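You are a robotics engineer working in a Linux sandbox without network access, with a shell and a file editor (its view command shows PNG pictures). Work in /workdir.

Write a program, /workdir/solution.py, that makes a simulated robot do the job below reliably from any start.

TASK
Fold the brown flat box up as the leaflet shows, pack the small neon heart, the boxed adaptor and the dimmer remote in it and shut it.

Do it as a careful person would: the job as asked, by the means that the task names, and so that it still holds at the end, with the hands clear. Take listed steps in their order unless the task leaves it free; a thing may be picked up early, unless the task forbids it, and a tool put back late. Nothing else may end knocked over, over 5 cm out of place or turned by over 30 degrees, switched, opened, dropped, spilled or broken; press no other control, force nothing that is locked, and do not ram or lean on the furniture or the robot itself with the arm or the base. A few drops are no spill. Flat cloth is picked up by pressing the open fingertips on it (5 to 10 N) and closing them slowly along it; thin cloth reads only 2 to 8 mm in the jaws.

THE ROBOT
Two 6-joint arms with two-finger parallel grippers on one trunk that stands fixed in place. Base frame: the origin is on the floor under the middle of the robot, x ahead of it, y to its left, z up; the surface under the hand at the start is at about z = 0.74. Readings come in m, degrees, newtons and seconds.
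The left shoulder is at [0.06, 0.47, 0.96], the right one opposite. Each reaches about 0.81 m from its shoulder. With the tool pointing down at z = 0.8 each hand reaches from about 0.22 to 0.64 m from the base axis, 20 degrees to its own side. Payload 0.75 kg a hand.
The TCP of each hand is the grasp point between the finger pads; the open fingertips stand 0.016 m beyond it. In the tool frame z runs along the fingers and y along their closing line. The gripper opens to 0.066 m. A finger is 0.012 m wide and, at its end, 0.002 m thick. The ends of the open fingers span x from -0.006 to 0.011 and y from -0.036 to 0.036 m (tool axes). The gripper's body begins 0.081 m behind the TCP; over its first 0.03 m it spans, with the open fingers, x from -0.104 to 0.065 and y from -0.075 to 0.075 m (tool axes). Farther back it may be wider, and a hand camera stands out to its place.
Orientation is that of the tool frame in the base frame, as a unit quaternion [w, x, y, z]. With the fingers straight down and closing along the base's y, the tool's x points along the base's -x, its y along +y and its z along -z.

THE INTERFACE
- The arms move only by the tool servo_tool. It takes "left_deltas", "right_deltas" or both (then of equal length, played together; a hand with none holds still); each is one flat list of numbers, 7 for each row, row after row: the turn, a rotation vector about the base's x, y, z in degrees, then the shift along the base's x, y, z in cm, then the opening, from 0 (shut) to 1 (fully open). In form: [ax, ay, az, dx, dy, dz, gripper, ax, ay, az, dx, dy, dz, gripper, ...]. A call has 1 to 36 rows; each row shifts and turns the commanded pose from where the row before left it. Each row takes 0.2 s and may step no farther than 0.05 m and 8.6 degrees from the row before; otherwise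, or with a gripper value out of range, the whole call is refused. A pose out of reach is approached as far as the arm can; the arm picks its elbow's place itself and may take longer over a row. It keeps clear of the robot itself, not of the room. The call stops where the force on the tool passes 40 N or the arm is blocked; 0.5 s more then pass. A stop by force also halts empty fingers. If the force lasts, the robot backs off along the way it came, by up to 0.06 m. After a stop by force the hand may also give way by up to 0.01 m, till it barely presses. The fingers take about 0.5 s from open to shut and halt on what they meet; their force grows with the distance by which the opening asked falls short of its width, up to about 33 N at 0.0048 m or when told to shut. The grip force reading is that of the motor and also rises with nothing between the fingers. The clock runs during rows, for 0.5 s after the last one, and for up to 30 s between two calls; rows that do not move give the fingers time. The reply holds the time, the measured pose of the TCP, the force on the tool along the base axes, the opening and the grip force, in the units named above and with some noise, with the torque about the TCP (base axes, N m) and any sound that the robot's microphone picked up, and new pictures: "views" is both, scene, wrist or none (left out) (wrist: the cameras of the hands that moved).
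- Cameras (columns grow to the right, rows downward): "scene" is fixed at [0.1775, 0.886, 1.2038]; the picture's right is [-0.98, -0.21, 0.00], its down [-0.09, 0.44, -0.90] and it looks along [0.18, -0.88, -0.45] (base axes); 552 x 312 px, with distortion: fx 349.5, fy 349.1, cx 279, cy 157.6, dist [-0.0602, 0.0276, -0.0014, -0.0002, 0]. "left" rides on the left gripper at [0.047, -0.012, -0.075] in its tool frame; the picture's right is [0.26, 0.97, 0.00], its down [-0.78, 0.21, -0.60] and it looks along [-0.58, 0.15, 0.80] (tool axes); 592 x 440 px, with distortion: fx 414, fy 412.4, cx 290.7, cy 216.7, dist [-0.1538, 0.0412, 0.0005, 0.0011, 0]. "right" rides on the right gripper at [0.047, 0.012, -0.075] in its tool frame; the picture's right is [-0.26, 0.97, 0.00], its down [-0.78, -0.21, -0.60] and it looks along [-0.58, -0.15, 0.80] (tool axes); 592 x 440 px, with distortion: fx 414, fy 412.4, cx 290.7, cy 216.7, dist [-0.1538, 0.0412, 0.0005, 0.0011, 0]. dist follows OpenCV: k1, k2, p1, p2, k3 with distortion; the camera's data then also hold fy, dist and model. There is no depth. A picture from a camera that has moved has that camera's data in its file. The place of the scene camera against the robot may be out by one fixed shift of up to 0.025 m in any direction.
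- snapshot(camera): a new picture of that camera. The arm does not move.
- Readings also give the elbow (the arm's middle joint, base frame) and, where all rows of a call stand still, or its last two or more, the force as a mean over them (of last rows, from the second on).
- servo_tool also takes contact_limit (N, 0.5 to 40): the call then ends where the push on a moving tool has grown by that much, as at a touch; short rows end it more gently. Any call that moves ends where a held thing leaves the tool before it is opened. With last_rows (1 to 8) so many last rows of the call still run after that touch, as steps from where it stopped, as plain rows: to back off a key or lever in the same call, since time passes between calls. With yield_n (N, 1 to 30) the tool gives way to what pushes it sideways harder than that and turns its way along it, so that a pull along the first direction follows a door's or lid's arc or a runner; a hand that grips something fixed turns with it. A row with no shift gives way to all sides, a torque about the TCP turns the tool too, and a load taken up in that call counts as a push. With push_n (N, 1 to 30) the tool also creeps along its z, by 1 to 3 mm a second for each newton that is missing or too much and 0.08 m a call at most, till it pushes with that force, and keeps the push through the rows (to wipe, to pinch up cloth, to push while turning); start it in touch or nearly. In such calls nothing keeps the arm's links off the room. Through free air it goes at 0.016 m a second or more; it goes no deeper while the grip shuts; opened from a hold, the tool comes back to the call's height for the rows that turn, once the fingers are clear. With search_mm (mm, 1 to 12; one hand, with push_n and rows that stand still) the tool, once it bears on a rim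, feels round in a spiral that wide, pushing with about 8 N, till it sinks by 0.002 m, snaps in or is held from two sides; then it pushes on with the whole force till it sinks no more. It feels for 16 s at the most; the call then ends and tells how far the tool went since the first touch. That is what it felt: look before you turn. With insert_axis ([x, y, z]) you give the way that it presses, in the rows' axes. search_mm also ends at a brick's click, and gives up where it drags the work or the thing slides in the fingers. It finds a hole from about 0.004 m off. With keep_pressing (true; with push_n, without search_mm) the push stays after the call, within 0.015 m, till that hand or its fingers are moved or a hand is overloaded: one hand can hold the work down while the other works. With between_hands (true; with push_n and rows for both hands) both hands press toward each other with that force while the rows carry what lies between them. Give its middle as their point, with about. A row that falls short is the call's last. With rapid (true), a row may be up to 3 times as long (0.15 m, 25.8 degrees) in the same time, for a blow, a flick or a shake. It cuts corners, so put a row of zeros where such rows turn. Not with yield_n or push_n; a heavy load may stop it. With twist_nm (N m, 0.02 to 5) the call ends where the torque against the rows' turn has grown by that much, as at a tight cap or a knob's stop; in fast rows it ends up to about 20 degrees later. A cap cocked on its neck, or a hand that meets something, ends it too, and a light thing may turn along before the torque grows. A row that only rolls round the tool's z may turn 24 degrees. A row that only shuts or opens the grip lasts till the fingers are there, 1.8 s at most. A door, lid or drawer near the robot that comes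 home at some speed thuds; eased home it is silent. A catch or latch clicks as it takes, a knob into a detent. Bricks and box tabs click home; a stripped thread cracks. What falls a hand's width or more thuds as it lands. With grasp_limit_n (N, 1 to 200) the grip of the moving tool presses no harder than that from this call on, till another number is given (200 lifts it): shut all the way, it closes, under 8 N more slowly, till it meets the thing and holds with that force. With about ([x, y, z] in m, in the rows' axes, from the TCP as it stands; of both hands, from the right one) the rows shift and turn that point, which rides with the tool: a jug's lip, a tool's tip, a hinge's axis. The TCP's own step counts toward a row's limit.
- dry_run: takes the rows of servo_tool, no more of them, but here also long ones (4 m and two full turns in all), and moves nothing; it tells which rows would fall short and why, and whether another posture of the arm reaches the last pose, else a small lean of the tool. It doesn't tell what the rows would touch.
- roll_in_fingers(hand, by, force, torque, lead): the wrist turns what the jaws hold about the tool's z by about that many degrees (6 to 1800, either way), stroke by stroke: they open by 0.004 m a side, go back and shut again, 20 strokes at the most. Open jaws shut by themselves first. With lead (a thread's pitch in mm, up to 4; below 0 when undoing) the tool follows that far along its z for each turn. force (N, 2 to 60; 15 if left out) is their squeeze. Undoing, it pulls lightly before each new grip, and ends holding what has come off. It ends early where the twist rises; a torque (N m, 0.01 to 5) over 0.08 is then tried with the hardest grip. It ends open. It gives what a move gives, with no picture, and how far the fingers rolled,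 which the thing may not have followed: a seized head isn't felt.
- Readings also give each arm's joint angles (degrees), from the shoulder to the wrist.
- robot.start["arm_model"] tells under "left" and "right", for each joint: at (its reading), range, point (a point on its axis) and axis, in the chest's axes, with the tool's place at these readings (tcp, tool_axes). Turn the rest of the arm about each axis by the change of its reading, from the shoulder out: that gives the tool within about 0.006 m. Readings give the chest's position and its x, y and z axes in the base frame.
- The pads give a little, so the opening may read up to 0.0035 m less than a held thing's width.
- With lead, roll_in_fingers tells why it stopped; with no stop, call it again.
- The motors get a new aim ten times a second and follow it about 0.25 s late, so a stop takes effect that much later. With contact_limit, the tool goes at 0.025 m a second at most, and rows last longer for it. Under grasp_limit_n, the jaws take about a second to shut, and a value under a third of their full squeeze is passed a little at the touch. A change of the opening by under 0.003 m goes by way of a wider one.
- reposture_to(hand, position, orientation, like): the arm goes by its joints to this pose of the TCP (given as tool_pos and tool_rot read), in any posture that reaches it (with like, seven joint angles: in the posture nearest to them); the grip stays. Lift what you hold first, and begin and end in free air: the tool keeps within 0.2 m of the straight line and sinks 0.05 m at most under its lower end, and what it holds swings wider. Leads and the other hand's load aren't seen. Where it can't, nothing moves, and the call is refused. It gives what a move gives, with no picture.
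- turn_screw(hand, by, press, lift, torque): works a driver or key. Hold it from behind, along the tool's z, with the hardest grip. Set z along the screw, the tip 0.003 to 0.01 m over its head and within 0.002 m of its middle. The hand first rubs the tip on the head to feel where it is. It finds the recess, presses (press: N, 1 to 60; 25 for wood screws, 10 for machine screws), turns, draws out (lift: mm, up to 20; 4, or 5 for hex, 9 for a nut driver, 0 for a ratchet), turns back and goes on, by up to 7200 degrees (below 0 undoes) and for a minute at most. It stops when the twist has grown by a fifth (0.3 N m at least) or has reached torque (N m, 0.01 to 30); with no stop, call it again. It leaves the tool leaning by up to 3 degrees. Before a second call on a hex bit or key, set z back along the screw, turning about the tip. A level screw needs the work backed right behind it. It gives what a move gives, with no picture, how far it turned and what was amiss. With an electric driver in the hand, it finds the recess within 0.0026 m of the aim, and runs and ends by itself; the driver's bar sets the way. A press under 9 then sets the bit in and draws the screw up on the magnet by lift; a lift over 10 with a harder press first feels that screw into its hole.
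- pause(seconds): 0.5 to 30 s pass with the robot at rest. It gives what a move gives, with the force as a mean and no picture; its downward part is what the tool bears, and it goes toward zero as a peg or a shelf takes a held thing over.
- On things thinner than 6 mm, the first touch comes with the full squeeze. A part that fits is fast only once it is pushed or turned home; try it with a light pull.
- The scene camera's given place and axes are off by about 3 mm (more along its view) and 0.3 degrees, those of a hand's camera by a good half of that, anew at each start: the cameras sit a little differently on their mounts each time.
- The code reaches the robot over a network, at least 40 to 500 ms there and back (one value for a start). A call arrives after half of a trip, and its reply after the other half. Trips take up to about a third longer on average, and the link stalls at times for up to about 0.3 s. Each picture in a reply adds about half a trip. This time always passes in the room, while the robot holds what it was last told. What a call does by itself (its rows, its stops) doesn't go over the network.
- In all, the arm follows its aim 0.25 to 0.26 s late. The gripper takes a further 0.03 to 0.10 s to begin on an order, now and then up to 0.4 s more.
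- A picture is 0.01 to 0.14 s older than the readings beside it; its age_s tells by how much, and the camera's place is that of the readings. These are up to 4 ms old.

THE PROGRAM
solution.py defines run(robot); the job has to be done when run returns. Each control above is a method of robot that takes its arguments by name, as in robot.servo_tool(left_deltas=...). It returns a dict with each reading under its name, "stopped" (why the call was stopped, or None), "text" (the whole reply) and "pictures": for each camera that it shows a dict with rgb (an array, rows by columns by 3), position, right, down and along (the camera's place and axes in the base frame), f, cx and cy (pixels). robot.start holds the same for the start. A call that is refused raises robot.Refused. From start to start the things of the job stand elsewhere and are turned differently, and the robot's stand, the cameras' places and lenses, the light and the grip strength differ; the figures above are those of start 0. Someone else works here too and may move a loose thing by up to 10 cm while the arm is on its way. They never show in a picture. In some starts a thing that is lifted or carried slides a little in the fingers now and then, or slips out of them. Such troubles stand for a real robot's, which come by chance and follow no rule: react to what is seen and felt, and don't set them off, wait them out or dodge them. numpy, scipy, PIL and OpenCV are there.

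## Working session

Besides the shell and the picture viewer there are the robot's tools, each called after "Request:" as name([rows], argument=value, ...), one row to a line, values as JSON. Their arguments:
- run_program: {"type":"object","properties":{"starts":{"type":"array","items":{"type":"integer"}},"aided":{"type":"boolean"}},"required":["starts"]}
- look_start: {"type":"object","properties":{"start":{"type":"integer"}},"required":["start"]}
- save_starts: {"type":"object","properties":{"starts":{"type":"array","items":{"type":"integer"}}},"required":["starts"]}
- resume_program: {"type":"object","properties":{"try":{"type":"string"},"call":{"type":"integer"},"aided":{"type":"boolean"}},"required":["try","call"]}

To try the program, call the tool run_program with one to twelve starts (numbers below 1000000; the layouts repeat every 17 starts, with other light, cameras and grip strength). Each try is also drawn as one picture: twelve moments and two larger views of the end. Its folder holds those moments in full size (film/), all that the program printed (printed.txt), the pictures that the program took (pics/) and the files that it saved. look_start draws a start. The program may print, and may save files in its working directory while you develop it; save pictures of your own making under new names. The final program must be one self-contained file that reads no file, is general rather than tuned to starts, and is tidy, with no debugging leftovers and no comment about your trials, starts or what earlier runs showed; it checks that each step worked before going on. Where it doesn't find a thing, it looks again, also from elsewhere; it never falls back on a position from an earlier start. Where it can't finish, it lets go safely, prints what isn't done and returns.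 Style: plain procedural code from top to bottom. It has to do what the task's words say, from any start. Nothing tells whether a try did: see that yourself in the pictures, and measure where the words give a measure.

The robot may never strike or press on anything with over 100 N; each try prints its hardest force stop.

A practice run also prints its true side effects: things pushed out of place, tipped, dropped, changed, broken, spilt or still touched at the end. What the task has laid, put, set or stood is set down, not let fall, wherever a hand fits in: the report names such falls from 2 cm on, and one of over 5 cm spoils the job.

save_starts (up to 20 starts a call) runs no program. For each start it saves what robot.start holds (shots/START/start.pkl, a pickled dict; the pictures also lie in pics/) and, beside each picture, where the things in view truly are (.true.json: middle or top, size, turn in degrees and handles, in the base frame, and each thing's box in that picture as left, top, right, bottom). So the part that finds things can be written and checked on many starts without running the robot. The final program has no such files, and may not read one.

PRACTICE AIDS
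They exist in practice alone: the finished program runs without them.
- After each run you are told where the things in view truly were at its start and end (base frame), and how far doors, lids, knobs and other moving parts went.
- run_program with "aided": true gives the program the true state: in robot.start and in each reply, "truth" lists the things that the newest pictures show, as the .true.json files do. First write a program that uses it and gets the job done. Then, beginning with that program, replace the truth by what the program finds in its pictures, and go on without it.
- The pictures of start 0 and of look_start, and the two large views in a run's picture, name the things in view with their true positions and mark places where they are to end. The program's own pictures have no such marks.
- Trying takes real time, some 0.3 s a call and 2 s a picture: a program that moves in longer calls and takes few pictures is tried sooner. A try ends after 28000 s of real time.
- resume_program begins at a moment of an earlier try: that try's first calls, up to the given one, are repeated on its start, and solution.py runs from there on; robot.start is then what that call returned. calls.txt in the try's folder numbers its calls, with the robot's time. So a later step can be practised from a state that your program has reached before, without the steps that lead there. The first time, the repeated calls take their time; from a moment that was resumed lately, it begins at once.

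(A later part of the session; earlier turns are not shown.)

```bash
cd /workdir && ls src dev && wc -l src/*
```

```text
dev:
base.py
build.py
cov.py
debug.py
e1.py
e2.py
e3.py
e4.py
e5.py
e6.py
e7.py
e8.py
e9.py
ed.py
f1.py
f2.py
f3.py
f4.py
fake.py
fake_hooks.py
fit0.py
g1.py
g2.py
g3.py
g4.py
h1.py
h2.py
it.py
it0.py
it1.py
it2.py
it3.py
k1.py
k2.py
k3.py
kin.py
lg
lib.py
m.py
pk.py
pv.py
rect.py
sm
steps.py
steps_052.py
views.py
vt.py
x1.py
x2.py
x3.py
y1.py

src:
10_head.py
20_model.py
30_arms.py
40_see.py
45_look.py
50_fold.py
55_items.py
60_pack.py
70_shut.py
90_run.py
   44 src/10_head.py
  123 src/20_model.py
  266 src/30_arms.py
  227 src/40_see.py
  191 src/45_look.py
  442 src/50_fold.py
   83 src/55_items.py
  205 src/60_pack.py
   89 src/70_shut.py
   54 src/90_run.py
 1724 total
```

```bash
cd /workdir && cat src/10_head.py src/20_model.py src/30_arms.py
```

```text
"""Fold a flat mailer box, pack three things in it and shut it."""
import re

import cv2
import numpy as np
from scipy.ndimage import map_coordinates
from scipy.spatial.transform import Rotation

MM = 0.001
HANDS = ('left', 'right')
OTHER = {'left': 'right', 'right': 'left'}
UP = np.array([0., 0., 1.])
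DOWN = -UP
W = {}  # all that the program knows: readings, arm states and the estimate of the box


class Trouble(Exception):
    """A step that cannot be done."""


def unit(v):
    v = np.asarray(v, float)
    return v / np.linalg.norm(v)


def turn(axis, degrees):
    return spin(unit(axis) * np.radians(degrees))


def spin(vector):
    return cv2.Rodrigues(np.asarray(vector, float))[0]


def unspin(matrix):
    return Rotation.from_matrix(matrix).as_rotvec()


def sin(degrees):
    return np.sin(np.radians(degrees))


def cos(degrees):
    return np.cos(np.radians(degrees))


# ---------------------------------------------------------------- the box
# Box frame: origin on the table under the middle of the floor panel, v towards the lid, u across.
# Each panel: parent, a point on its crease, the crease's axis and the flat outline (mm).

CARD = 3.0


def mirrored(half):
    return half + [(-u, v) for u, v in reversed(half)]


def make_panels():
    panels = {
        'floor': (None, (0, 0), (1, 0), mirrored([(96.5, -81.7), (96.5, 81.7)])),
        'front': ('floor', (0, -81.7), (-1, 0), mirrored([(96.5, -134.7), (96.5, -81.7)])),
        'top': ('front', (0, -134.7), (-1, 0), mirrored([(93.3, -141.6), (93.6, -134.7)])),
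        'inner': ('top', (0, -141.6), (-1, 0), mirrored([(91, -192.8), (93.3, -141.6)])),
        'back': ('floor', (0, 81.7), (1, 0), mirrored([(96.5, 81.7), (96.5, 134.7)])),
        'lid': ('back', (0, 134.7), (1, 0), mirrored([(92.2, 134.7), (92.2, 287.5)])),
        'flap': ('lid', (0, 287.5), (1, 0), mirrored([(87.5, 287.5), (75.6, 333)]))}
    ear = [(99, 78.3), (147.8, 78.3), (147.8, 118.5), (137.8, 138.4), (99, 138.4)]
    wing = [(92.2, 140), (97.9, 141.1), (113, 151.5), (126.3, 169.8), (137.1, 190.8), (137.1, 264), (92.2, 281.8)]
    tab = [(35.5, -192.8), (36.5, -195.8), (69, -195.8), (70, -192.8)]
    side = [(96.5, -78.3), (149.7, -78.3), (149.7, 78.3), (96.5, 78.3)]
    for s, tag in ((1, '+'), (-1, '-')):
        panels['side' + tag] = ('floor', (96.5 * s, 0), (0, -s), [(u * s, v) for u, v in side][::s])
        panels['front ear' + tag] = ('side' + tag, (0, -78.3), (-1, 0), [(u * s, -v) for u, v in ear][::-s])
        panels['back ear' + tag] = ('side' + tag, (0, 78.3), (1, 0), [(u * s, v) for u, v in ear][::s])
        panels['wing' + tag] = ('lid', (92.2 * s, 0), (0, -s), [(u * s, v) for u, v in wing][::s])
        panels['tab' + tag] = ('inner', (0, -192.8), (-1, 0), [(u * s, v) for u, v in tab][::s])
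    return panels


PANELS = make_panels()
CREASES = list(PANELS)[1:]
CORNERS = {name: np.array([(u, v, CARD / 2) for u, v in panel[3]]) * MM for name, panel in PANELS.items()}


def faces(corners):
    """The outward normals of a panel's faces, and their distances from the origin."""
    normals = np.array([unit(np.cross(b - a, UP)) for a, b in zip(corners, np.roll(corners, -1, 0))])
    return np.vstack([normals, UP, -UP]), np.r_[np.sum(normals * corners, 1), CARD * MM, 0]


def rim(corners):
    """Points along the edges of both faces of a panel, and the edges' directions there."""
    points, ways = [], []
    for a, b in zip(corners, np.roll(corners, -1, 0)):
        count = int(np.linalg.norm(b - a) / (4 * MM))
        for t in (np.arange(count) + 0.5) / count:
            points += [a + (b - a) * t + UP * CARD / 2 * MM * side for side in (-1, 1)]
            ways += [unit(b - a)] * 2
    return np.array(points), np.array(ways)


FACES = {name: faces(corners) for name, corners in CORNERS.items()}
RIMS = {name: rim(corners) for name, corners in CORNERS.items()}

# Layout of the estimate: box x, y, yaw, table height; for each hand its joints' zero errors
# and its camera's mounting error; the creases' angles; the play of the arm in one picture.
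BOX, POSE = slice(0, 4), slice(0, 3)
ZEROS = {'left': slice(4, 10), 'right': slice(16, 22)}
MOUNT = {'left': slice(10, 16), 'right': slice(22, 28)}
ANGLE = {name: 28 + i for i, name in enumerate(CREASES)}
PLAY = slice(28 + len(CREASES), 34 + len(CREASES))
SIZE = PLAY.stop


def box_frame():
    return W['x'][[0, 1, 3]], spin(W['x'][2] * UP)


def angle(name):
    return np.degrees(W['x'][ANGLE[name]])


def sided(name, s):
    """The name of the panel of that kind on the side s (1 or -1) of the box."""
    return name + ('+' if s > 0 else '-')


def at(u, v, w):
    """The place in the room of a point given in mm in the box frame."""
    origin, axes = box_frame()
    return origin + axes @ np.array([u, v, w]) * MM


def in_box(place):
    origin, axes = box_frame()
    return (place - origin) @ axes / MM


def along(u, v, w):
    """The direction in the room of a direction in the box frame."""
    return box_frame()[1] @ unit([u, v, w])


def panel_frames(x):
    """For each panel the rigid motion (matrix, shift) from flat coordinates (m) to the room.
    x is one estimate or a stack of them."""
    frames = {'floor': (Rotation.from_rotvec(x[..., 2:3] * UP).as_matrix(), x[..., [0, 1, 3]])}
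    for name in CREASES:
        parent, point, axis, _ = PANELS[name]
        pivot = np.array([*point, CARD / 2]) * MM
        fold = Rotation.from_rotvec(x[..., ANGLE[name], None] * np.array([*axis, 0])).as_matrix()
        matrix, shift = frames[parent]
        frames[name] = (matrix @ fold, shift + (matrix @ (pivot - fold @ pivot)[..., None])[..., 0])
    return frames


def folded(angles):
    """The panels' frames if some creases stood at other angles (degrees)."""
    x = W['x'].copy()
    for name, degrees in angles.items():
        x[ANGLE[name]] = np.radians(degrees)
    return panel_frames(x)


def on(frames, name, u, v, w):
    """The place in the room of a point of a panel, given in mm as it lies in the flat blank."""
    matrix, shift = frames[name]
    return matrix @ np.array([u, v, w]) * MM + shift

# ---------------------------------------------------------------- the arms

JOINTS = [0, 1, 3, 4, 5, 6]
OPENING = 0.066
TIP = np.array([0.005, 0., 0.0175])  # middle between the fingers' ends, in the tool frame
LEAST = np.radians([-180, -180, 22, -180, -180, -180])  # the elbow is kept from stretching fully
SAG = np.radians([0., -0.3, 1.0, 0., -0.45, 0.])  # how far the joints rest from their aim
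STICK = np.radians([0.22, 0.8, 0.55, 0.1, 0.25, 0.35])  # how far they trail it through friction
STIFFNESS = np.degrees([1.5, 2.9, 2.3, 0.8, 2.2, 0.25])  # N m per radian


def read_pose(hand):
    reading = W['reading']
    w, x, y, z = reading[hand + '_tool_rot']
    return np.array(reading[hand + '_tool_pos']), Rotation.from_quat([x, y, z, w]).as_matrix()


def set_up_arms(start):
    chest, axes = np.array(start['chest position']), np.array(start['chest axes'])
    for hand in HANDS:
        model, camera, (tcp, tool) = start['arm_model'][hand], start['pictures'][hand], read_pose(hand)
        view = Rotation.from_matrix(np.column_stack([camera['right'], camera['down'], camera['along']])).as_matrix()
        joint_axes = np.array(model['axis'])[JOINTS] @ axes
        W[hand] = {
            'home': np.radians(model['at'])[JOINTS], 'range': np.radians(model['range'])[JOINTS],
            'points': chest + np.array(model['point'])[JOINTS] @ axes,
            'axes': joint_axes / np.linalg.norm(joint_axes, axis=1)[:, None],
            'tcp': chest + np.array(model['tcp']) @ axes,
            'tool': Rotation.from_matrix((np.array(model['tool_axes']) @ axes).T).as_matrix(),
            'camera': ((camera['position'] - tcp) @ tool, tool.T @ view), 'white': table_colour(camera), 'grip': 1.0}
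        forget_aim(hand)


def forward(hand, q):
    """The TCP's place, the tool's axes and the Jacobian at joint angles q."""
    arm = W[hand]
    matrix, shift, points, axes = np.eye(3), np.zeros(3), [], []
    for point, axis, angle in zip(arm['points'], arm['axes'], q - arm['home']):
        points.append(matrix @ point + shift)
        axes.append(matrix @ axis)
        step = spin(axes[-1] * angle)
        matrix, shift = step @ matrix, step @ (shift - points[-1]) + points[-1]
    tcp = matrix @ arm['tcp'] + shift
    return tcp, matrix @ arm['tool'], np.vstack([np.cross(axes, tcp - np.array(points)).T, np.array(axes).T])


def inverse(hand, tcp, axes, q):
    """Joint angles near q that reach a pose, and by how much (m) they miss it."""
    weight = np.array([1, 1, 1, 0.1, 0.1, 0.1])
    low, high = W[hand]['range'].T
    low = np.maximum(low, LEAST)
    for _ in range(40):
        place, tool, jacobian = forward(hand, q)
        miss = np.r_[tcp - place, unspin(axes @ tool.T)] * weight
        if np.linalg.norm(miss) < 3e-5:
            break
        jacobian = jacobian * weight[:, None]
        step = np.linalg.solve(jacobian.T @ jacobian + 1e-5 * np.eye(6), jacobian.T @ miss)
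        q = np.clip(q + step * min(1, 0.3 / np.abs(step).max()), low + 0.02, high - 0.02)
    return q, np.linalg.norm(miss)


def motor_angles(hand):
    """The joint readings, refined with the finer reading of the tool's pose."""
    q = np.radians(W['reading'][hand + '_joint angles'])[JOINTS]
    place, tool, jacobian = forward(hand, q)
    tcp, axes = read_pose(hand)
    weight = np.array([1, 1, 1, 0.1, 0.1, 0.1])
    jacobian = jacobian * weight[:, None]
    miss = np.r_[tcp - place, unspin(axes @ tool.T)] * weight
    return q + np.linalg.solve(jacobian.T @ jacobian + 3e-3 * np.eye(6), jacobian.T @ miss)


def tip_point(side):
    """A point on the line between the fingers' ends, so many mm from its middle, in the tool frame."""
    return TIP + [0, side * MM, 0]


def tip_pose(hand, side=0):
    """Where the fingers' ends truly are, and the tool's true axes."""
    tcp, axes, _ = forward(hand, motor_angles(hand) + W['x'][ZEROS[hand]])
    return tcp + axes @ tip_point(side), axes


def width(hand):
    return W['reading'][hand + '_gripper_width'] / MM


def tool_axes(pointing, closing):
    """Tool axes with the fingers along 'pointing' and their closing line near 'closing'."""
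    z = unit(pointing)
    x = unit(np.cross(closing, z))
    return np.column_stack([x, np.cross(z, x), z])


def stop(place, axes, gap=None, speed=150, press=None, side=0, swing=False):
    """One waypoint: the tips' place, the tool's axes, the opening (mm), the speed to it (mm/s), the force (N)
    with which the tips press there, which point between the tips is meant, and whether the arm may swing there
    by its joints instead of going straight."""
    return {'place': np.array(place), 'axes': axes, 'gap': gap, 'speed': speed, 'tip': tip_point(side),
            'press': np.zeros(3) if press is None else np.array(press), 'swing': swing}


def box_stop(u, v, w, pointing=DOWN, closing=(1, 0, 0), **options):
    """A waypoint given in the box frame."""
    return stop(at(u, v, w), tool_axes(along(*pointing), along(*closing)), **options)


def posture(hand, point):
    """Joint angles that reach a waypoint with the forearm upright, or None."""
    tcp = point['place'] - point['axes'] @ point['tip']
    x, y, _ = tcp - 0.15 * point['axes'][:, 2] - W[hand]['points'][0]
    waist = np.degrees(np.arctan2(y, x)) * (-1 if hand == 'left' else 1)
    for roll in (0, 110, -110):
        q, miss = inverse(hand, tcp, point['axes'], np.radians([waist, 25, 95, 0, 60, roll]))
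        if miss < 0.001:
            return q
    return None


def straight(hand, q, point, least):
    """The joint angles along a straight way to a waypoint."""
    tcp, axes, _ = forward(hand, q)
    place = tcp + axes @ point['tip']
    shift, twist = point['place'] - place, unspin(point['axes'] @ axes.T)
    pace = point['speed'] * MM * 0.2
    count = int(np.ceil(max(np.linalg.norm(shift) / pace, np.linalg.norm(twist) / min(0.11, pace * 12), least) - 0.02))
    path = []
    for t in np.arange(1, count + 1) / count:
        tool = spin(twist * t) @ axes
        q, miss = inverse(hand, place + shift * t - tool @ point['tip'], tool, q)
        if miss > 0.004:
            raise Trouble(f'the {hand} hand cannot reach {point["place"].round(3)}')
        path.append(q)
    return path


def swinging(hand, q, point, least):
    """The joint angles along a swing of the joints to a waypoint."""
    goal = posture(hand, point)
    if goal is None:
        raise Trouble(f'the {hand} hand cannot reach {point["place"].round(3)}')
    rates = [forward(hand, q + (goal - q) * t)[2] @ (goal - q) for t in (0, 0.5, 1)]
    count = int(np.ceil(max(least, *(max(np.linalg.norm(r[:3]) / 0.04, np.linalg.norm(r[3:]) / 0.135) for r in rates))))
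    return [q + (goal - q) * t for t in np.arange(1, count + 1) / count]


def plan(hand, stops):
    """Cut a path into rows: the motors' angles, the opening and the force for each."""
    arm = W[hand]
    zeros = W['x'][ZEROS[hand]]
    q, grip, press, rows = arm['goal'] + zeros, arm['grip'], arm['press'], []
    for point in stops:
        new_grip = grip if point['gap'] is None else min(1.0, point['gap'] * MM / OPENING)
        least = max(abs(new_grip - grip) / 0.5, np.linalg.norm(point['press'] - press) / 6, 0.5)
        path = (swinging if point['swing'] else straight)(hand, q, point, least)
        for t, q in zip(np.arange(1, len(path) + 1) / len(path), path):
            rows.append((q - zeros, grip + (new_grip - grip) * t, press + (point['press'] - press) * t, point['tip']))
        grip, press = new_grip, point['press']
    return rows


def deltas(hand, rows):
    """Turn planned rows into servo_tool's rows, leading each joint by its sag and friction."""
    arm = W[hand]
    before, out = arm['goal'], []
    for q, grip, press, tip in rows:
        arm['lead'] = np.clip(arm['lead'] + 6 * (q - before), -STICK, STICK)
        _, axes, jacobian = forward(hand, q)
        torques = jacobian.T @ np.r_[press, np.cross(axes @ tip, press)]
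        tcp, axes, _ = forward(hand, q + arm['lead'] - SAG + torques / STIFFNESS)
        shift, swing = tcp - arm['aim'][0], unspin(axes @ arm['aim'][1].T)
        part = min(1, 0.049 / max(np.linalg.norm(shift), 1e-9), np.radians(8.5) / max(np.linalg.norm(swing), 1e-9))
        arm['aim'] = (arm['aim'][0] + shift * part, spin(swing * part) @ arm['aim'][1])
        out += [*np.degrees(swing * part), *(shift * part * 100), grip]
        before = q
        arm.update(goal=q, grip=grip, press=press)
    return [float(value) for value in out]


def forget_aim(hand):
    """After a stop the robot goes on from where the arm stands."""
    W[hand].update(aim=read_pose(hand), goal=motor_angles(hand), lead=SAG.copy(), press=np.zeros(3))


def count_clicks(reply):
    W['clicks'] += sum(line.count('click') for line in reply['text'].splitlines() if line.startswith('heard'))


def listen(reading):
    W['reading'] = reading
    count_clicks(reading)


def wait(seconds):
    listen(W['robot'].pause(seconds=seconds))


def work(hand, *stops, **options):
    """Follow a path on which the hand may touch things."""
    rows, first = plan(hand, stops), 0
    while first < len(rows):
        listen(W['robot'].servo_tool(**{hand + '_deltas': deltas(hand, rows[first:first + 36])}, **options))
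        debug_call(hand)
        text = W['reading']['text']
        if not W['reading']['stopped'] and 'out of reach' not in text:
            first += 36
            continue
        forget_aim(hand)
        left_tool = re.search(r'stopped in row (\d+).*held thing left', text)
        if not left_tool:
            raise Trouble(f'the {hand} hand was stopped ({W["reading"]["stopped"] or "out of reach"})')
        first += max(1, int(left_tool[1]) - 1)


def go(hand, *stops, **options):
    """Follow a path that ends in free air, so that what the hand misses its goal by is an error of the aim."""
    work(hand, *stops, **options)
    arm, q = W[hand], motor_angles(hand)
    arm.update(aim=forward(hand, q + arm['lead'] - SAG)[:2], goal=q)


def set_jaws(hand, gap, **options):
    """Open or shut the jaws and leave the arm as it is."""
    tcp, axes, _ = forward(hand, W[hand]['goal'] + W['x'][ZEROS[hand]])
    work(hand, *[stop(tcp + axes @ TIP, axes, gap, press=W[hand]['press'])] * 2, **options)


def miss(hand, point):
    """How far (mm, along the room's axes) the tips are from a waypoint."""
    place, axes = tip_pose(hand)
    return (place + axes @ (point['tip'] - TIP) - point['place']) / MM


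def settle(hand, point, within=1.5):
    """Go to a waypoint in free air and correct till the tips are within so many mm of it, sideways."""
    for _ in range(4):
        go(hand, point)
        if np.linalg.norm(miss(hand, point)[:2]) < within:
            break


def enter(hand, point, within=6):
    """Move the fingers in beside something, and make sure that they have not landed on it."""
    work(hand, point)
    if abs(miss(hand, point) @ point['axes'][:, 2]) > within:
        raise Trouble(f'the {hand} hand has landed on something')


def stay(hand):
    """Let the next path begin where the hand has got to."""
    W[hand]['goal'] = motor_angles(hand)


def touched(hand, side, way, point, spread):
    """Correct the estimate: a fingertip touches a plane of the box frame, given by its normal and a point."""
    q = motor_angles(hand)
    tcp, axes, jacobian = forward(hand, q + W['x'][ZEROS[hand]])
    lever = axes @ tip_point(side)
    slope = np.zeros(SIZE)
    slope[ZEROS[hand]] = np.r_[way, np.cross(lever, way)] @ jacobian
    slope[BOX] = -way[0], -way[1], -np.cross(tcp + lever - box_frame()[0], way)[2], -way[2]
    gain = W['P'] @ slope / (slope @ W['P'] @ slope + (spread * MM) ** 2)
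    W['x'] = W['x'] + gain * (way @ (point - tcp - lever))
    W['P'] = W['P'] - np.outer(gain, slope @ W['P'])
```

```bash
cd /workdir && cat src/40_see.py src/45_look.py
```

```text
# ---------------------------------------------------------------- seeing the box

# The open fingers in the left camera's picture, in focal lengths from its middle.
FINGERS = np.array([[(-0.75, -0.30), (-0.295, -0.33), (-0.295, -0.19), (-0.66, 0.56), (-0.75, 0.56)],
                    [(0.325, -0.165), (0.75, 0.085), (0.75, 0.56), (0.37, 0.56), (0.27, -0.09)]])
MAP_CORNER, MAP_CELL, MAP_SHAPE = np.array([0.05, -0.25]), 0.003, (300, 250)
DICE = np.random.default_rng(0)


def set_up_estimate():
    W['x'] = np.zeros(SIZE)
    W['x'][BOX] = 0.38, 0.17, 0, 0.74
    spread = np.full(SIZE, 1e-4)
    spread[3] = 0.001
    for hand in HANDS:
        spread[ZEROS[hand]] = np.radians([1.0, 0.6, 0.8, 2.2, 2.2, 2.2])
        spread[MOUNT[hand]] = [0.0015, 0.0015, 0.0025] + [0.003] * 3
    W['P'] = np.diag(spread ** 2)


def doubt(index, spread):
    """Widen the estimate's spread of some values, as after a thing was touched."""
    index = np.arange(SIZE)[index]
    W['P'][index, index] += np.square(spread)


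def table_colour(picture):
    """The colour that the pale table has in a camera."""
    rgb = picture['rgb'][::4, ::4].reshape(-1, 3).astype('f4') + 8
    pale = (rgb.min(1) > 110) & (rgb.max(1) < 1.35 * rgb.min(1))
    return np.median(rgb[pale], 0) if pale.sum() > 200 else np.full(3, 180, 'f4')


def take_picture(hand):
    """A hand camera's picture with the arm's state, its colours relative to the table's and its free part."""
    reply = W['robot'].snapshot(camera=hand)
    count_clicks(reply)
    picture = dict(reply['pictures'][hand], hand=hand, q=motor_angles(hand))
    debug_picture(picture)
    return develop(picture)


def develop(picture):
    hand = picture['hand']
    colour = (cv2.GaussianBlur(picture['rgb'].astype('f4'), (0, 0), 0.7) + 8) / W[hand]['white']
    free = np.ones(colour.shape[:2], 'u1')
    for finger in FINGERS * [1 if hand == 'left' else -1, 1]:
        cv2.fillConvexPoly(free, (finger * picture['f'] + [picture['cx'], picture['cy']]).astype('i4'), 0)
    picture.update(colour=colour, free=free, card=card_evidence(colour) * free)
    return picture


def card_evidence(colour):
    """For each pixel 1 if it shows brown card, -1 if something else, 0 if it is too dark or too red to tell."""
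    red, green, blue = np.moveaxis(colour, -1, 0)
    tint, light = np.log((red + green) / (2 * blue)), colour.mean(2)
    unclear = (light < 0.2) | ((light < 0.4) & (tint < 0.3)) | (np.log(red / green) > 0.13 + 0.4 * np.abs(tint))
    unclear = cv2.dilate(cv2.morphologyEx(unclear.astype('u1'), cv2.MORPH_OPEN, np.ones((7, 7))), np.ones((7, 7)))
    return np.clip((tint - 0.16) / 0.09, -1, 1) * (1 - unclear)


def camera_pose(picture, x):
    """The camera's place and axes, and their derivative (shift, turn) by the estimate."""
    hand = picture['hand']
    tcp, axes, jacobian = forward(hand, picture['q'] + x[ZEROS[hand]] + x[PLAY])
    mount = x[MOUNT[hand]]
    place = tcp + axes @ (W[hand]['camera'][0] + mount[:3])
    view = axes @ spin(mount[3:]) @ W[hand]['camera'][1]
    slope = np.zeros((6, SIZE))
    jacobian[:3] += np.cross(jacobian[3:].T, place - tcp).T
    slope[:, ZEROS[hand]] = slope[:, PLAY] = jacobian
    slope[:, MOUNT[hand]] = np.kron(np.eye(2), axes)
    return place, view, slope


def project(picture, place, view, points):
    """Pixels of points, and whether they lie in the picture."""
    local = (points - place) @ view
    depth = np.maximum(local[..., 2], 1e-3)
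    a, b = local[..., 0] / depth, local[..., 1] / depth
    k1, k2, p1, p2 = picture['dist'][:4]
    r2 = a * a + b * b
    bend = 1 + k1 * r2 + k2 * r2 * r2
    column = picture['f'] * (a * bend + 2 * p1 * a * b + p2 * (r2 + 2 * a * a)) + picture['cx']
    row = picture['fy'] * (b * bend + p1 * (r2 + 2 * b * b) + 2 * p2 * a * b) + picture['cy']
    rows, columns = picture['rgb'].shape[:2]
    seen = (local[..., 2] > 0.02) & (r2 < 1.5) & (column > 2) & (column < columns - 3) & (row > 2) & (row < rows - 3)
    return np.stack([column, row], -1), seen


def from_above(picture, image, corner, cell, shape, height=0.0):
    """An image of the picture laid on a level plane so high over the table: columns along x, rows along y."""
    place, view, _ = camera_pose(picture, W['x'])
    rows, columns = np.indices(shape)
    points = np.stack([corner[0] + columns * cell, corner[1] + rows * cell, np.full(shape, W['x'][3] + height)], -1)
    pixels, seen = project(picture, place, view, points)
    pixels[~seen] = -10
    return cv2.remap(image.astype('f4'), pixels.astype('f4'), None, cv2.INTER_LINEAR)


def cover(picture, evidence, guesses):
    """For each guess of the estimate, the sum of the evidence that the box's outline would cover."""
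    place = camera_pose(picture, W['x'])[0]
    shadows = []
    for name, (matrix, shift) in panel_frames(guesses).items():
        points = np.swapaxes(matrix @ CORNERS[name].T, 1, 2) + shift[:, None] - place
        scale = (place[2] - W['x'][3]) / np.maximum(-points[..., 2:], 0.01)
        shadows.append(np.round((place[:2] + points[..., :2] * scale - MAP_CORNER) / MAP_CELL * 4).astype('i4'))
    sums = []
    for polygons in zip(*shadows):
        mask = np.zeros(MAP_SHAPE, 'u1')
        for polygon in polygons:
            cv2.fillConvexPoly(mask, polygon, 1, shift=2)
        sums.append(cv2.mean(evidence, mask)[0] * cv2.countNonZero(mask))
    return np.array(sums)


def search_box(pictures, low, high):
    """The estimate between two bounds whose outline covers the most card and the least else."""
    maps = [from_above(picture, picture['card'], MAP_CORNER, MAP_CELL, MAP_SHAPE) for picture in pictures]
    guesses, best = DICE.uniform(low, high, (1500, SIZE)), np.zeros((0, SIZE))
    for width_left in 0.15 * 0.7 ** np.arange(8):
        guesses = np.vstack([best, guesses])
        scores = sum(cover(picture, evidence, guesses) for picture, evidence in zip(pictures, maps))
        best = guesses[np.argsort(-scores)[:15]]
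        blend = best[DICE.integers(15, size=(3, 200))]
        guesses = blend[0] + 0.5 * (blend[1] - blend[2]) + DICE.normal(size=(200, SIZE)) * width_left * (high - low) / 2
        guesses = np.clip(guesses, low, high)
    return best[0]


def hits_box(frames, place, points):
    """Whether the rays from a place through points meet any panel."""
    hit = np.zeros(len(points), bool)
    for name, (matrix, shift) in frames.items():
        normals, limits = FACES[name]
        room = limits - normals @ ((place - shift) @ matrix)
        rate = (points - place) @ matrix @ normals.T + 1e-12
        enter, leave = np.where(rate < 0, room / rate, 0).max(1), np.where(rate > 0, room / rate, 1e9).min(1)
        hit |= enter < leave
    return hit


def silhouette(x, place):
    """Points on the box's outline as seen from a place, the outward direction at each,
    and how each moves with the estimate."""
    frames = panel_frames(x)
    points, ways, slopes = [], [], []
    for name, (matrix, shift) in frames.items():
        rim = RIMS[name][0] @ matrix.T + shift
        slope = np.zeros((len(rim), 3, SIZE))
        slope[:, :, [0, 1, 3]] = np.eye(3)
        slope[:, :, 2] = np.cross(UP, rim - frames['floor'][1])
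        points.append(rim)
        ways.append(RIMS[name][1] @ matrix.T)
        slopes.append(slope)
        while name != 'floor':
            parent, point, axis, _ = PANELS[name]
            matrix, shift = frames[parent]
            pivot = matrix @ np.array([*point, CARD / 2]) * MM + shift
            slope[:, :, ANGLE[name]] = np.cross(matrix @ [*axis, 0], rim - pivot)
            name = parent
    points, slopes = np.vstack(points), np.vstack(slopes)
    aside = np.cross(np.vstack(ways), points - place)
    aside /= np.linalg.norm(aside, axis=1)[:, None] + 1e-12
    aside *= np.where(hits_box(frames, place, points + aside * 0.2 * MM), -1, 1)[:, None]
    for distance in (0.2, 2, 4):
        free = ~hits_box(frames, place, points + aside * distance * MM)
        points, aside, slopes = points[free], aside[free], slopes[free]
    return points, aside, slopes


def sample(image, pixels):
    return map_coordinates(image, [pixels[..., 1], pixels[..., 0]], order=1)


def outline_misses(picture, x, reach):
    """By how many pixels the card's edges in the picture lie off the expected outline (nan where there is none
    within reach), and how that outline moves with the estimate."""
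    place, view, camera_slope = camera_pose(picture, x)
    points, aside, slopes = silhouette(x, place)
    pixels, seen = project(picture, place, view, points)
    points, aside, slopes, pixels = points[seen], aside[seen], slopes[seen], pixels[seen]
    gradient = np.stack([project(picture, place, view, points + e * 1e-5)[0] - pixels for e in np.eye(3)], -1) / 1e-5
    tangent = np.einsum('nij,nj->ni', gradient, np.cross(points - place, aside))
    normal = np.c_[-tangent[:, 1], tangent[:, 0]] / (np.linalg.norm(tangent, axis=1)[:, None] + 1e-9)
    normal *= np.sign(np.einsum('ni,nij,nj->n', normal, gradient, aside))[:, None]
    steps = np.arange(-reach - 3, reach + 3.1)
    profile = sample(picture['card'], pixels[:, None] + normal[:, None] * steps[:, None])
    inside, outside = profile[:, 2:-3], profile[:, 3:-2]
    crossing = (inside > 0) & (outside <= 0) & (profile[:, :-5] > 0.3) & (profile[:, 5:] < -0.3)
    offsets = np.where(crossing, steps[2:-3] + inside / np.maximum(inside - outside, 1e-6), 1e3)
    misses = offsets[np.arange(len(offsets)), np.abs(offsets).argmin(1)]
    clear = np.all(profile[:, reach:reach + 7] != 0, 1)
    pull = np.einsum('ni,nij->nj', normal, gradient)
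    rows = np.einsum('ni,nij->nj', pull, slopes) - np.c_[pull, np.cross(points - place, pull)] @ camera_slope
    return np.where(misses < 1e3, misses, np.nan)[clear], rows[clear]


def fit_box(picture, x, covariance):
    """Fit the box's outline to a picture, beginning at x. Gives the share of the outline that then agrees,
    the corrected estimate and its covariance."""
    prior, covariance = W['x'].copy(), covariance.copy()
    prior[PLAY] = covariance[PLAY] = covariance[:, PLAY] = 0
    covariance[PLAY, PLAY] = np.eye(6) * np.radians(0.07) ** 2
    firmness = np.linalg.inv(covariance)
    for reach in (40, 30, 20, 12, 8, 5, 3, 3):
        misses, rows = outline_misses(picture, x, reach)
        found = np.isfinite(misses)
        rows, offsets, step, noise = rows[found], misses[found], np.zeros(SIZE), max(0.6, reach / 8)
        for k in range(6):
            weight = 1 / (1 + ((offsets - rows @ step) / (noise * (1 + 8 / (1 + k * k)))) ** 2) / (3 * noise) ** 2
            total = firmness + rows.T @ (rows * weight[:, None])
            step = np.linalg.solve(total, rows.T @ (weight * offsets) + firmness @ (prior - x))
        x = x + step
    share = np.sum(np.abs(offsets - rows @ step) < 2) / max(len(misses), 40)
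    debug_fit(picture, len(misses), share, x)
    return share, x, np.linalg.inv(total)


def accept(share, x, covariance):
    """Take a fit over as the estimate if it is good enough."""
    if share > 0.78:
        W['x'], W['P'] = x, covariance
    return share > 0.78


# ---------------------------------------------------------------- looking and getting about

PARKING = {'left': [0.33, 0.42, 0.98], 'right': [0.33, -0.25, 0.98]}


def spread(index):
    return np.sqrt(np.diag(W['P'])[index])


def expect(name, degrees, give_or_take):
    """Set what a crease's angle should be after it was worked on."""
    index = ANGLE[name]
    W['x'][index] = np.radians(degrees)
    W['P'][index] = W['P'][:, index] = 0
    doubt(index, np.radians(give_or_take))


def shaken(*names, by=4):
    """Allow for some creases having given way a little."""
    for name in names:
        doubt(ANGLE[name], np.radians(by))


def locate(picture):
    """Correct the estimate by a picture; if the box is not about where it should be, search more widely."""
    span, fits = np.zeros(SIZE), []
    span[list(ANGLE.values())] = 2.5 * spread(list(ANGLE.values()))
    near = 2.5 * spread(POSE) + spread(ZEROS[picture['hand']]).max() * np.array([1, 1, 3])
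    for span[POSE], handicap in ((near, 0), (near, 0), ((0.12, 0.12, 0.7), 0.04)):
        covariance = W['P'].copy()
        if handicap:
            covariance[POSE, POSE] += np.diag(span[POSE] / 2) ** 2
        share, *fit = fit_box(picture, search_box([picture], W['x'] - span, W['x'] + span), covariance)
        fits.append((share - handicap, *fit))
        if share > 0.9:
            break
    return accept(*max(fits, key=lambda fit: fit[0]))


def well_known(names):
    """Whether the box's place and the named creases are known well enough, the arms' own errors aside."""
    index = [0, 1, 2, *ANGLE.values()]
    spreads = dict(zip(index, np.sqrt(np.diag(np.linalg.inv(np.linalg.inv(W['P'])[np.ix_(index, index)])))))
    limits = {0: 0.0015, 1: 0.002, 2: 0.012, **{ANGLE[name]: 0.05 for name in names}}
    return all(spreads[i] < limit for i, limit in limits.items())


def look(hand, views, *names):
    """Measure the box's place and the named creases anew, from as many of the views as it takes.
    A view is the tips' place in the box frame, and may add the tool's pointing and closing directions."""
    make_way_for(hand)
    doubt(POSE, [0.012, 0.012, 0.06])
    for count, view in enumerate(views * 3):
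        if count == 2 * len(views):
            shaken(*CREASES, by=12)
        before, point = box_frame()[0], box_stop(*view, gap=66, swing=True)
        if posture(hand, point) is None:
            continue
        go(hand, point, grasp_limit_n=200)
        if locate(take_picture(hand)) and np.linalg.norm(box_frame()[0] - before) < 0.04:
            if well_known(names):
                debug_look(names)
                return
    raise Trouble('the box cannot be made out')


def back_off(hand, distance=80):
    """Open the jaws a little and draw the fingers straight back, giving way to the robot itself if need be."""
    stay(hand)
    place, axes = tip_pose(hand)
    work(hand, stop(place, axes, min(66, width(hand) + 14)), grasp_limit_n=200)
    back, aside = -axes[:, 2] * distance * MM, unit((place - tip_pose(OTHER[hand])[0]) * [1, 1, 0]) * 0.05
    ahead = np.array([0.05, 0, 0])
    for step in (back, back / 2 + aside, back / 2 + ahead, back / 2, aside, ahead):
        try:
            go(hand, stop(place + step, axes, speed=80))
            return
        except Trouble:
            stay(hand)
    raise Trouble(f'the {hand} hand cannot be drawn back')


def park(hand):
    """Take a hand up and away from the work."""
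    if np.linalg.norm(tip_pose(hand)[0] - PARKING[hand]) > 0.03:
        if tip_pose(hand)[0][2] < at(0, 0, 100)[2]:
            back_off(hand, 100)
        go(hand, stop(PARKING[hand], tool_axes(DOWN, [0, 1, 0]), 66, swing=True), grasp_limit_n=200)


def make_way_for(hand):
    """Park the other hand unless it holds or presses something."""
    other = OTHER[hand]
    if W[other]['grip'] > 0 and not W[other]['press'].any():
        park(other)


def attempt(step, *arguments, tries=3):
    """Do a step; where it goes wrong, let go, take both hands away and begin it again."""
    for tries_left in reversed(range(tries)):
        try:
            return step(*arguments)
        except Trouble as trouble:
            if not tries_left:
                raise
            print('Once more, because', trouble)
            clear_hands()


def clear_hands():
    """Let go and park both hands; where one is in the other's way, the other goes first."""
    waiting = sorted(HANDS, key=lambda hand: -tip_pose(hand)[0][2])
    for _ in range(5):
        hand = waiting.pop(0)
        try:
            back_off(hand)
            park(hand)
        except Trouble:
            waiting.append(hand)
        if not waiting:
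            return
    raise Trouble('the hands cannot be taken away')


def press_on(hand, place, axes, force, gap, height=100):
    """Set the fingertips down on a place from so many mm above it, and press."""
    go(hand, stop(place + UP * height * MM, axes, gap, swing=True))
    settle(hand, stop(place + UP * 0.018, axes, speed=120), 2)
    work(hand, stop(place - UP * 0.003, axes, speed=25))
    stay(hand)
    place, axes = tip_pose(hand)
    work(hand, stop(place, axes, press=DOWN * force))
    return place


def lift_off(hand, height=90):
    stay(hand)
    place, axes = tip_pose(hand)
    go(hand, stop(place + UP * 0.015, axes, speed=50), stop(place + UP * height * MM, axes))


def find_blank():
    """Find the flat blank from high above, looking from more places if need be."""
    park('right')
    low, high = W['x'].copy(), W['x'].copy()
    low[POSE], high[POSE] = (0.2, -0.02, -1.1), (0.62, 0.36, 1.1)
    doubt(POSE, [0.2, 0.2, 1])
    for x, near, far in ((0.38, 0.2, 0.4), (0.46, 0.27, 0.45), (0.3, 0.1, 0.33)):
        pictures = []
        for y in (near, far):
            go('left', stop([x, y, 1.0], tool_axes(DOWN, [1, 0, 0]), 66, swing=True))
            pictures.append(take_picture('left'))
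        guess = search_box(pictures, low, high)
        if accept(*fit_box(pictures[0], guess, W['P'])) and locate(pictures[1]):
            return
    raise Trouble('the flat box cannot be found')


def calibrate(hand, views):
    """Learn the errors of an arm's readings by seeing the box from several sides.
    A view is the tips' place from the box's middle (mm) and the tool's directions, all along the room's axes."""
    doubt(POSE, [0.002, 0.002, 0.004])
    good = 0
    for *place, pointing, closing in views:
        go(hand, stop(box_frame()[0] + np.array(place) * MM, tool_axes(pointing, closing), 66, swing=True))
        good += locate(take_picture(hand))
    debug_look(())
    if good < len(views) - 2:
        raise Trouble(f'the {hand} camera does not make out the box')


def drag_blank():
    """Slide the flat blank to where the left hand reaches its far side."""
    for _ in range(4):
        farthest = max((CORNERS[name] @ matrix[0] + shift[0]).max() for name, (matrix, shift) in panel_frames(W['x']).items())
        x, y = W['x'][:2]
        shift = np.array([min(np.clip(x, 0.33, 0.36) - x, max(0, 0.53 - farthest)), max(0, 0.22 - y), 0])
        if np.linalg.norm(shift) < 0.025:
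            return
        axes = tool_axes(DOWN, [0, 1, 0])
        place = press_on('left', at(np.clip((0.36 - x) / MM, -30, 30), 60, CARD), axes, 14, 30)
        work('left', stop(place + shift, axes, speed=60, press=DOWN * 16 + 6 * unit(shift)))
        W['x'][:2] += (tip_pose('left')[0] - place)[:2]
        lift_off('left')
        doubt(POSE, [0.015, 0.015, 0.1])
        go('left', stop(at(0, 0, 0) + [0.01, 0.03, 0.22], tool_axes(DOWN, [1, 0, 0]), 66, swing=True))
        if not locate(take_picture('left')):
            find_blank()
    raise Trouble('the flat box does not slide')
```

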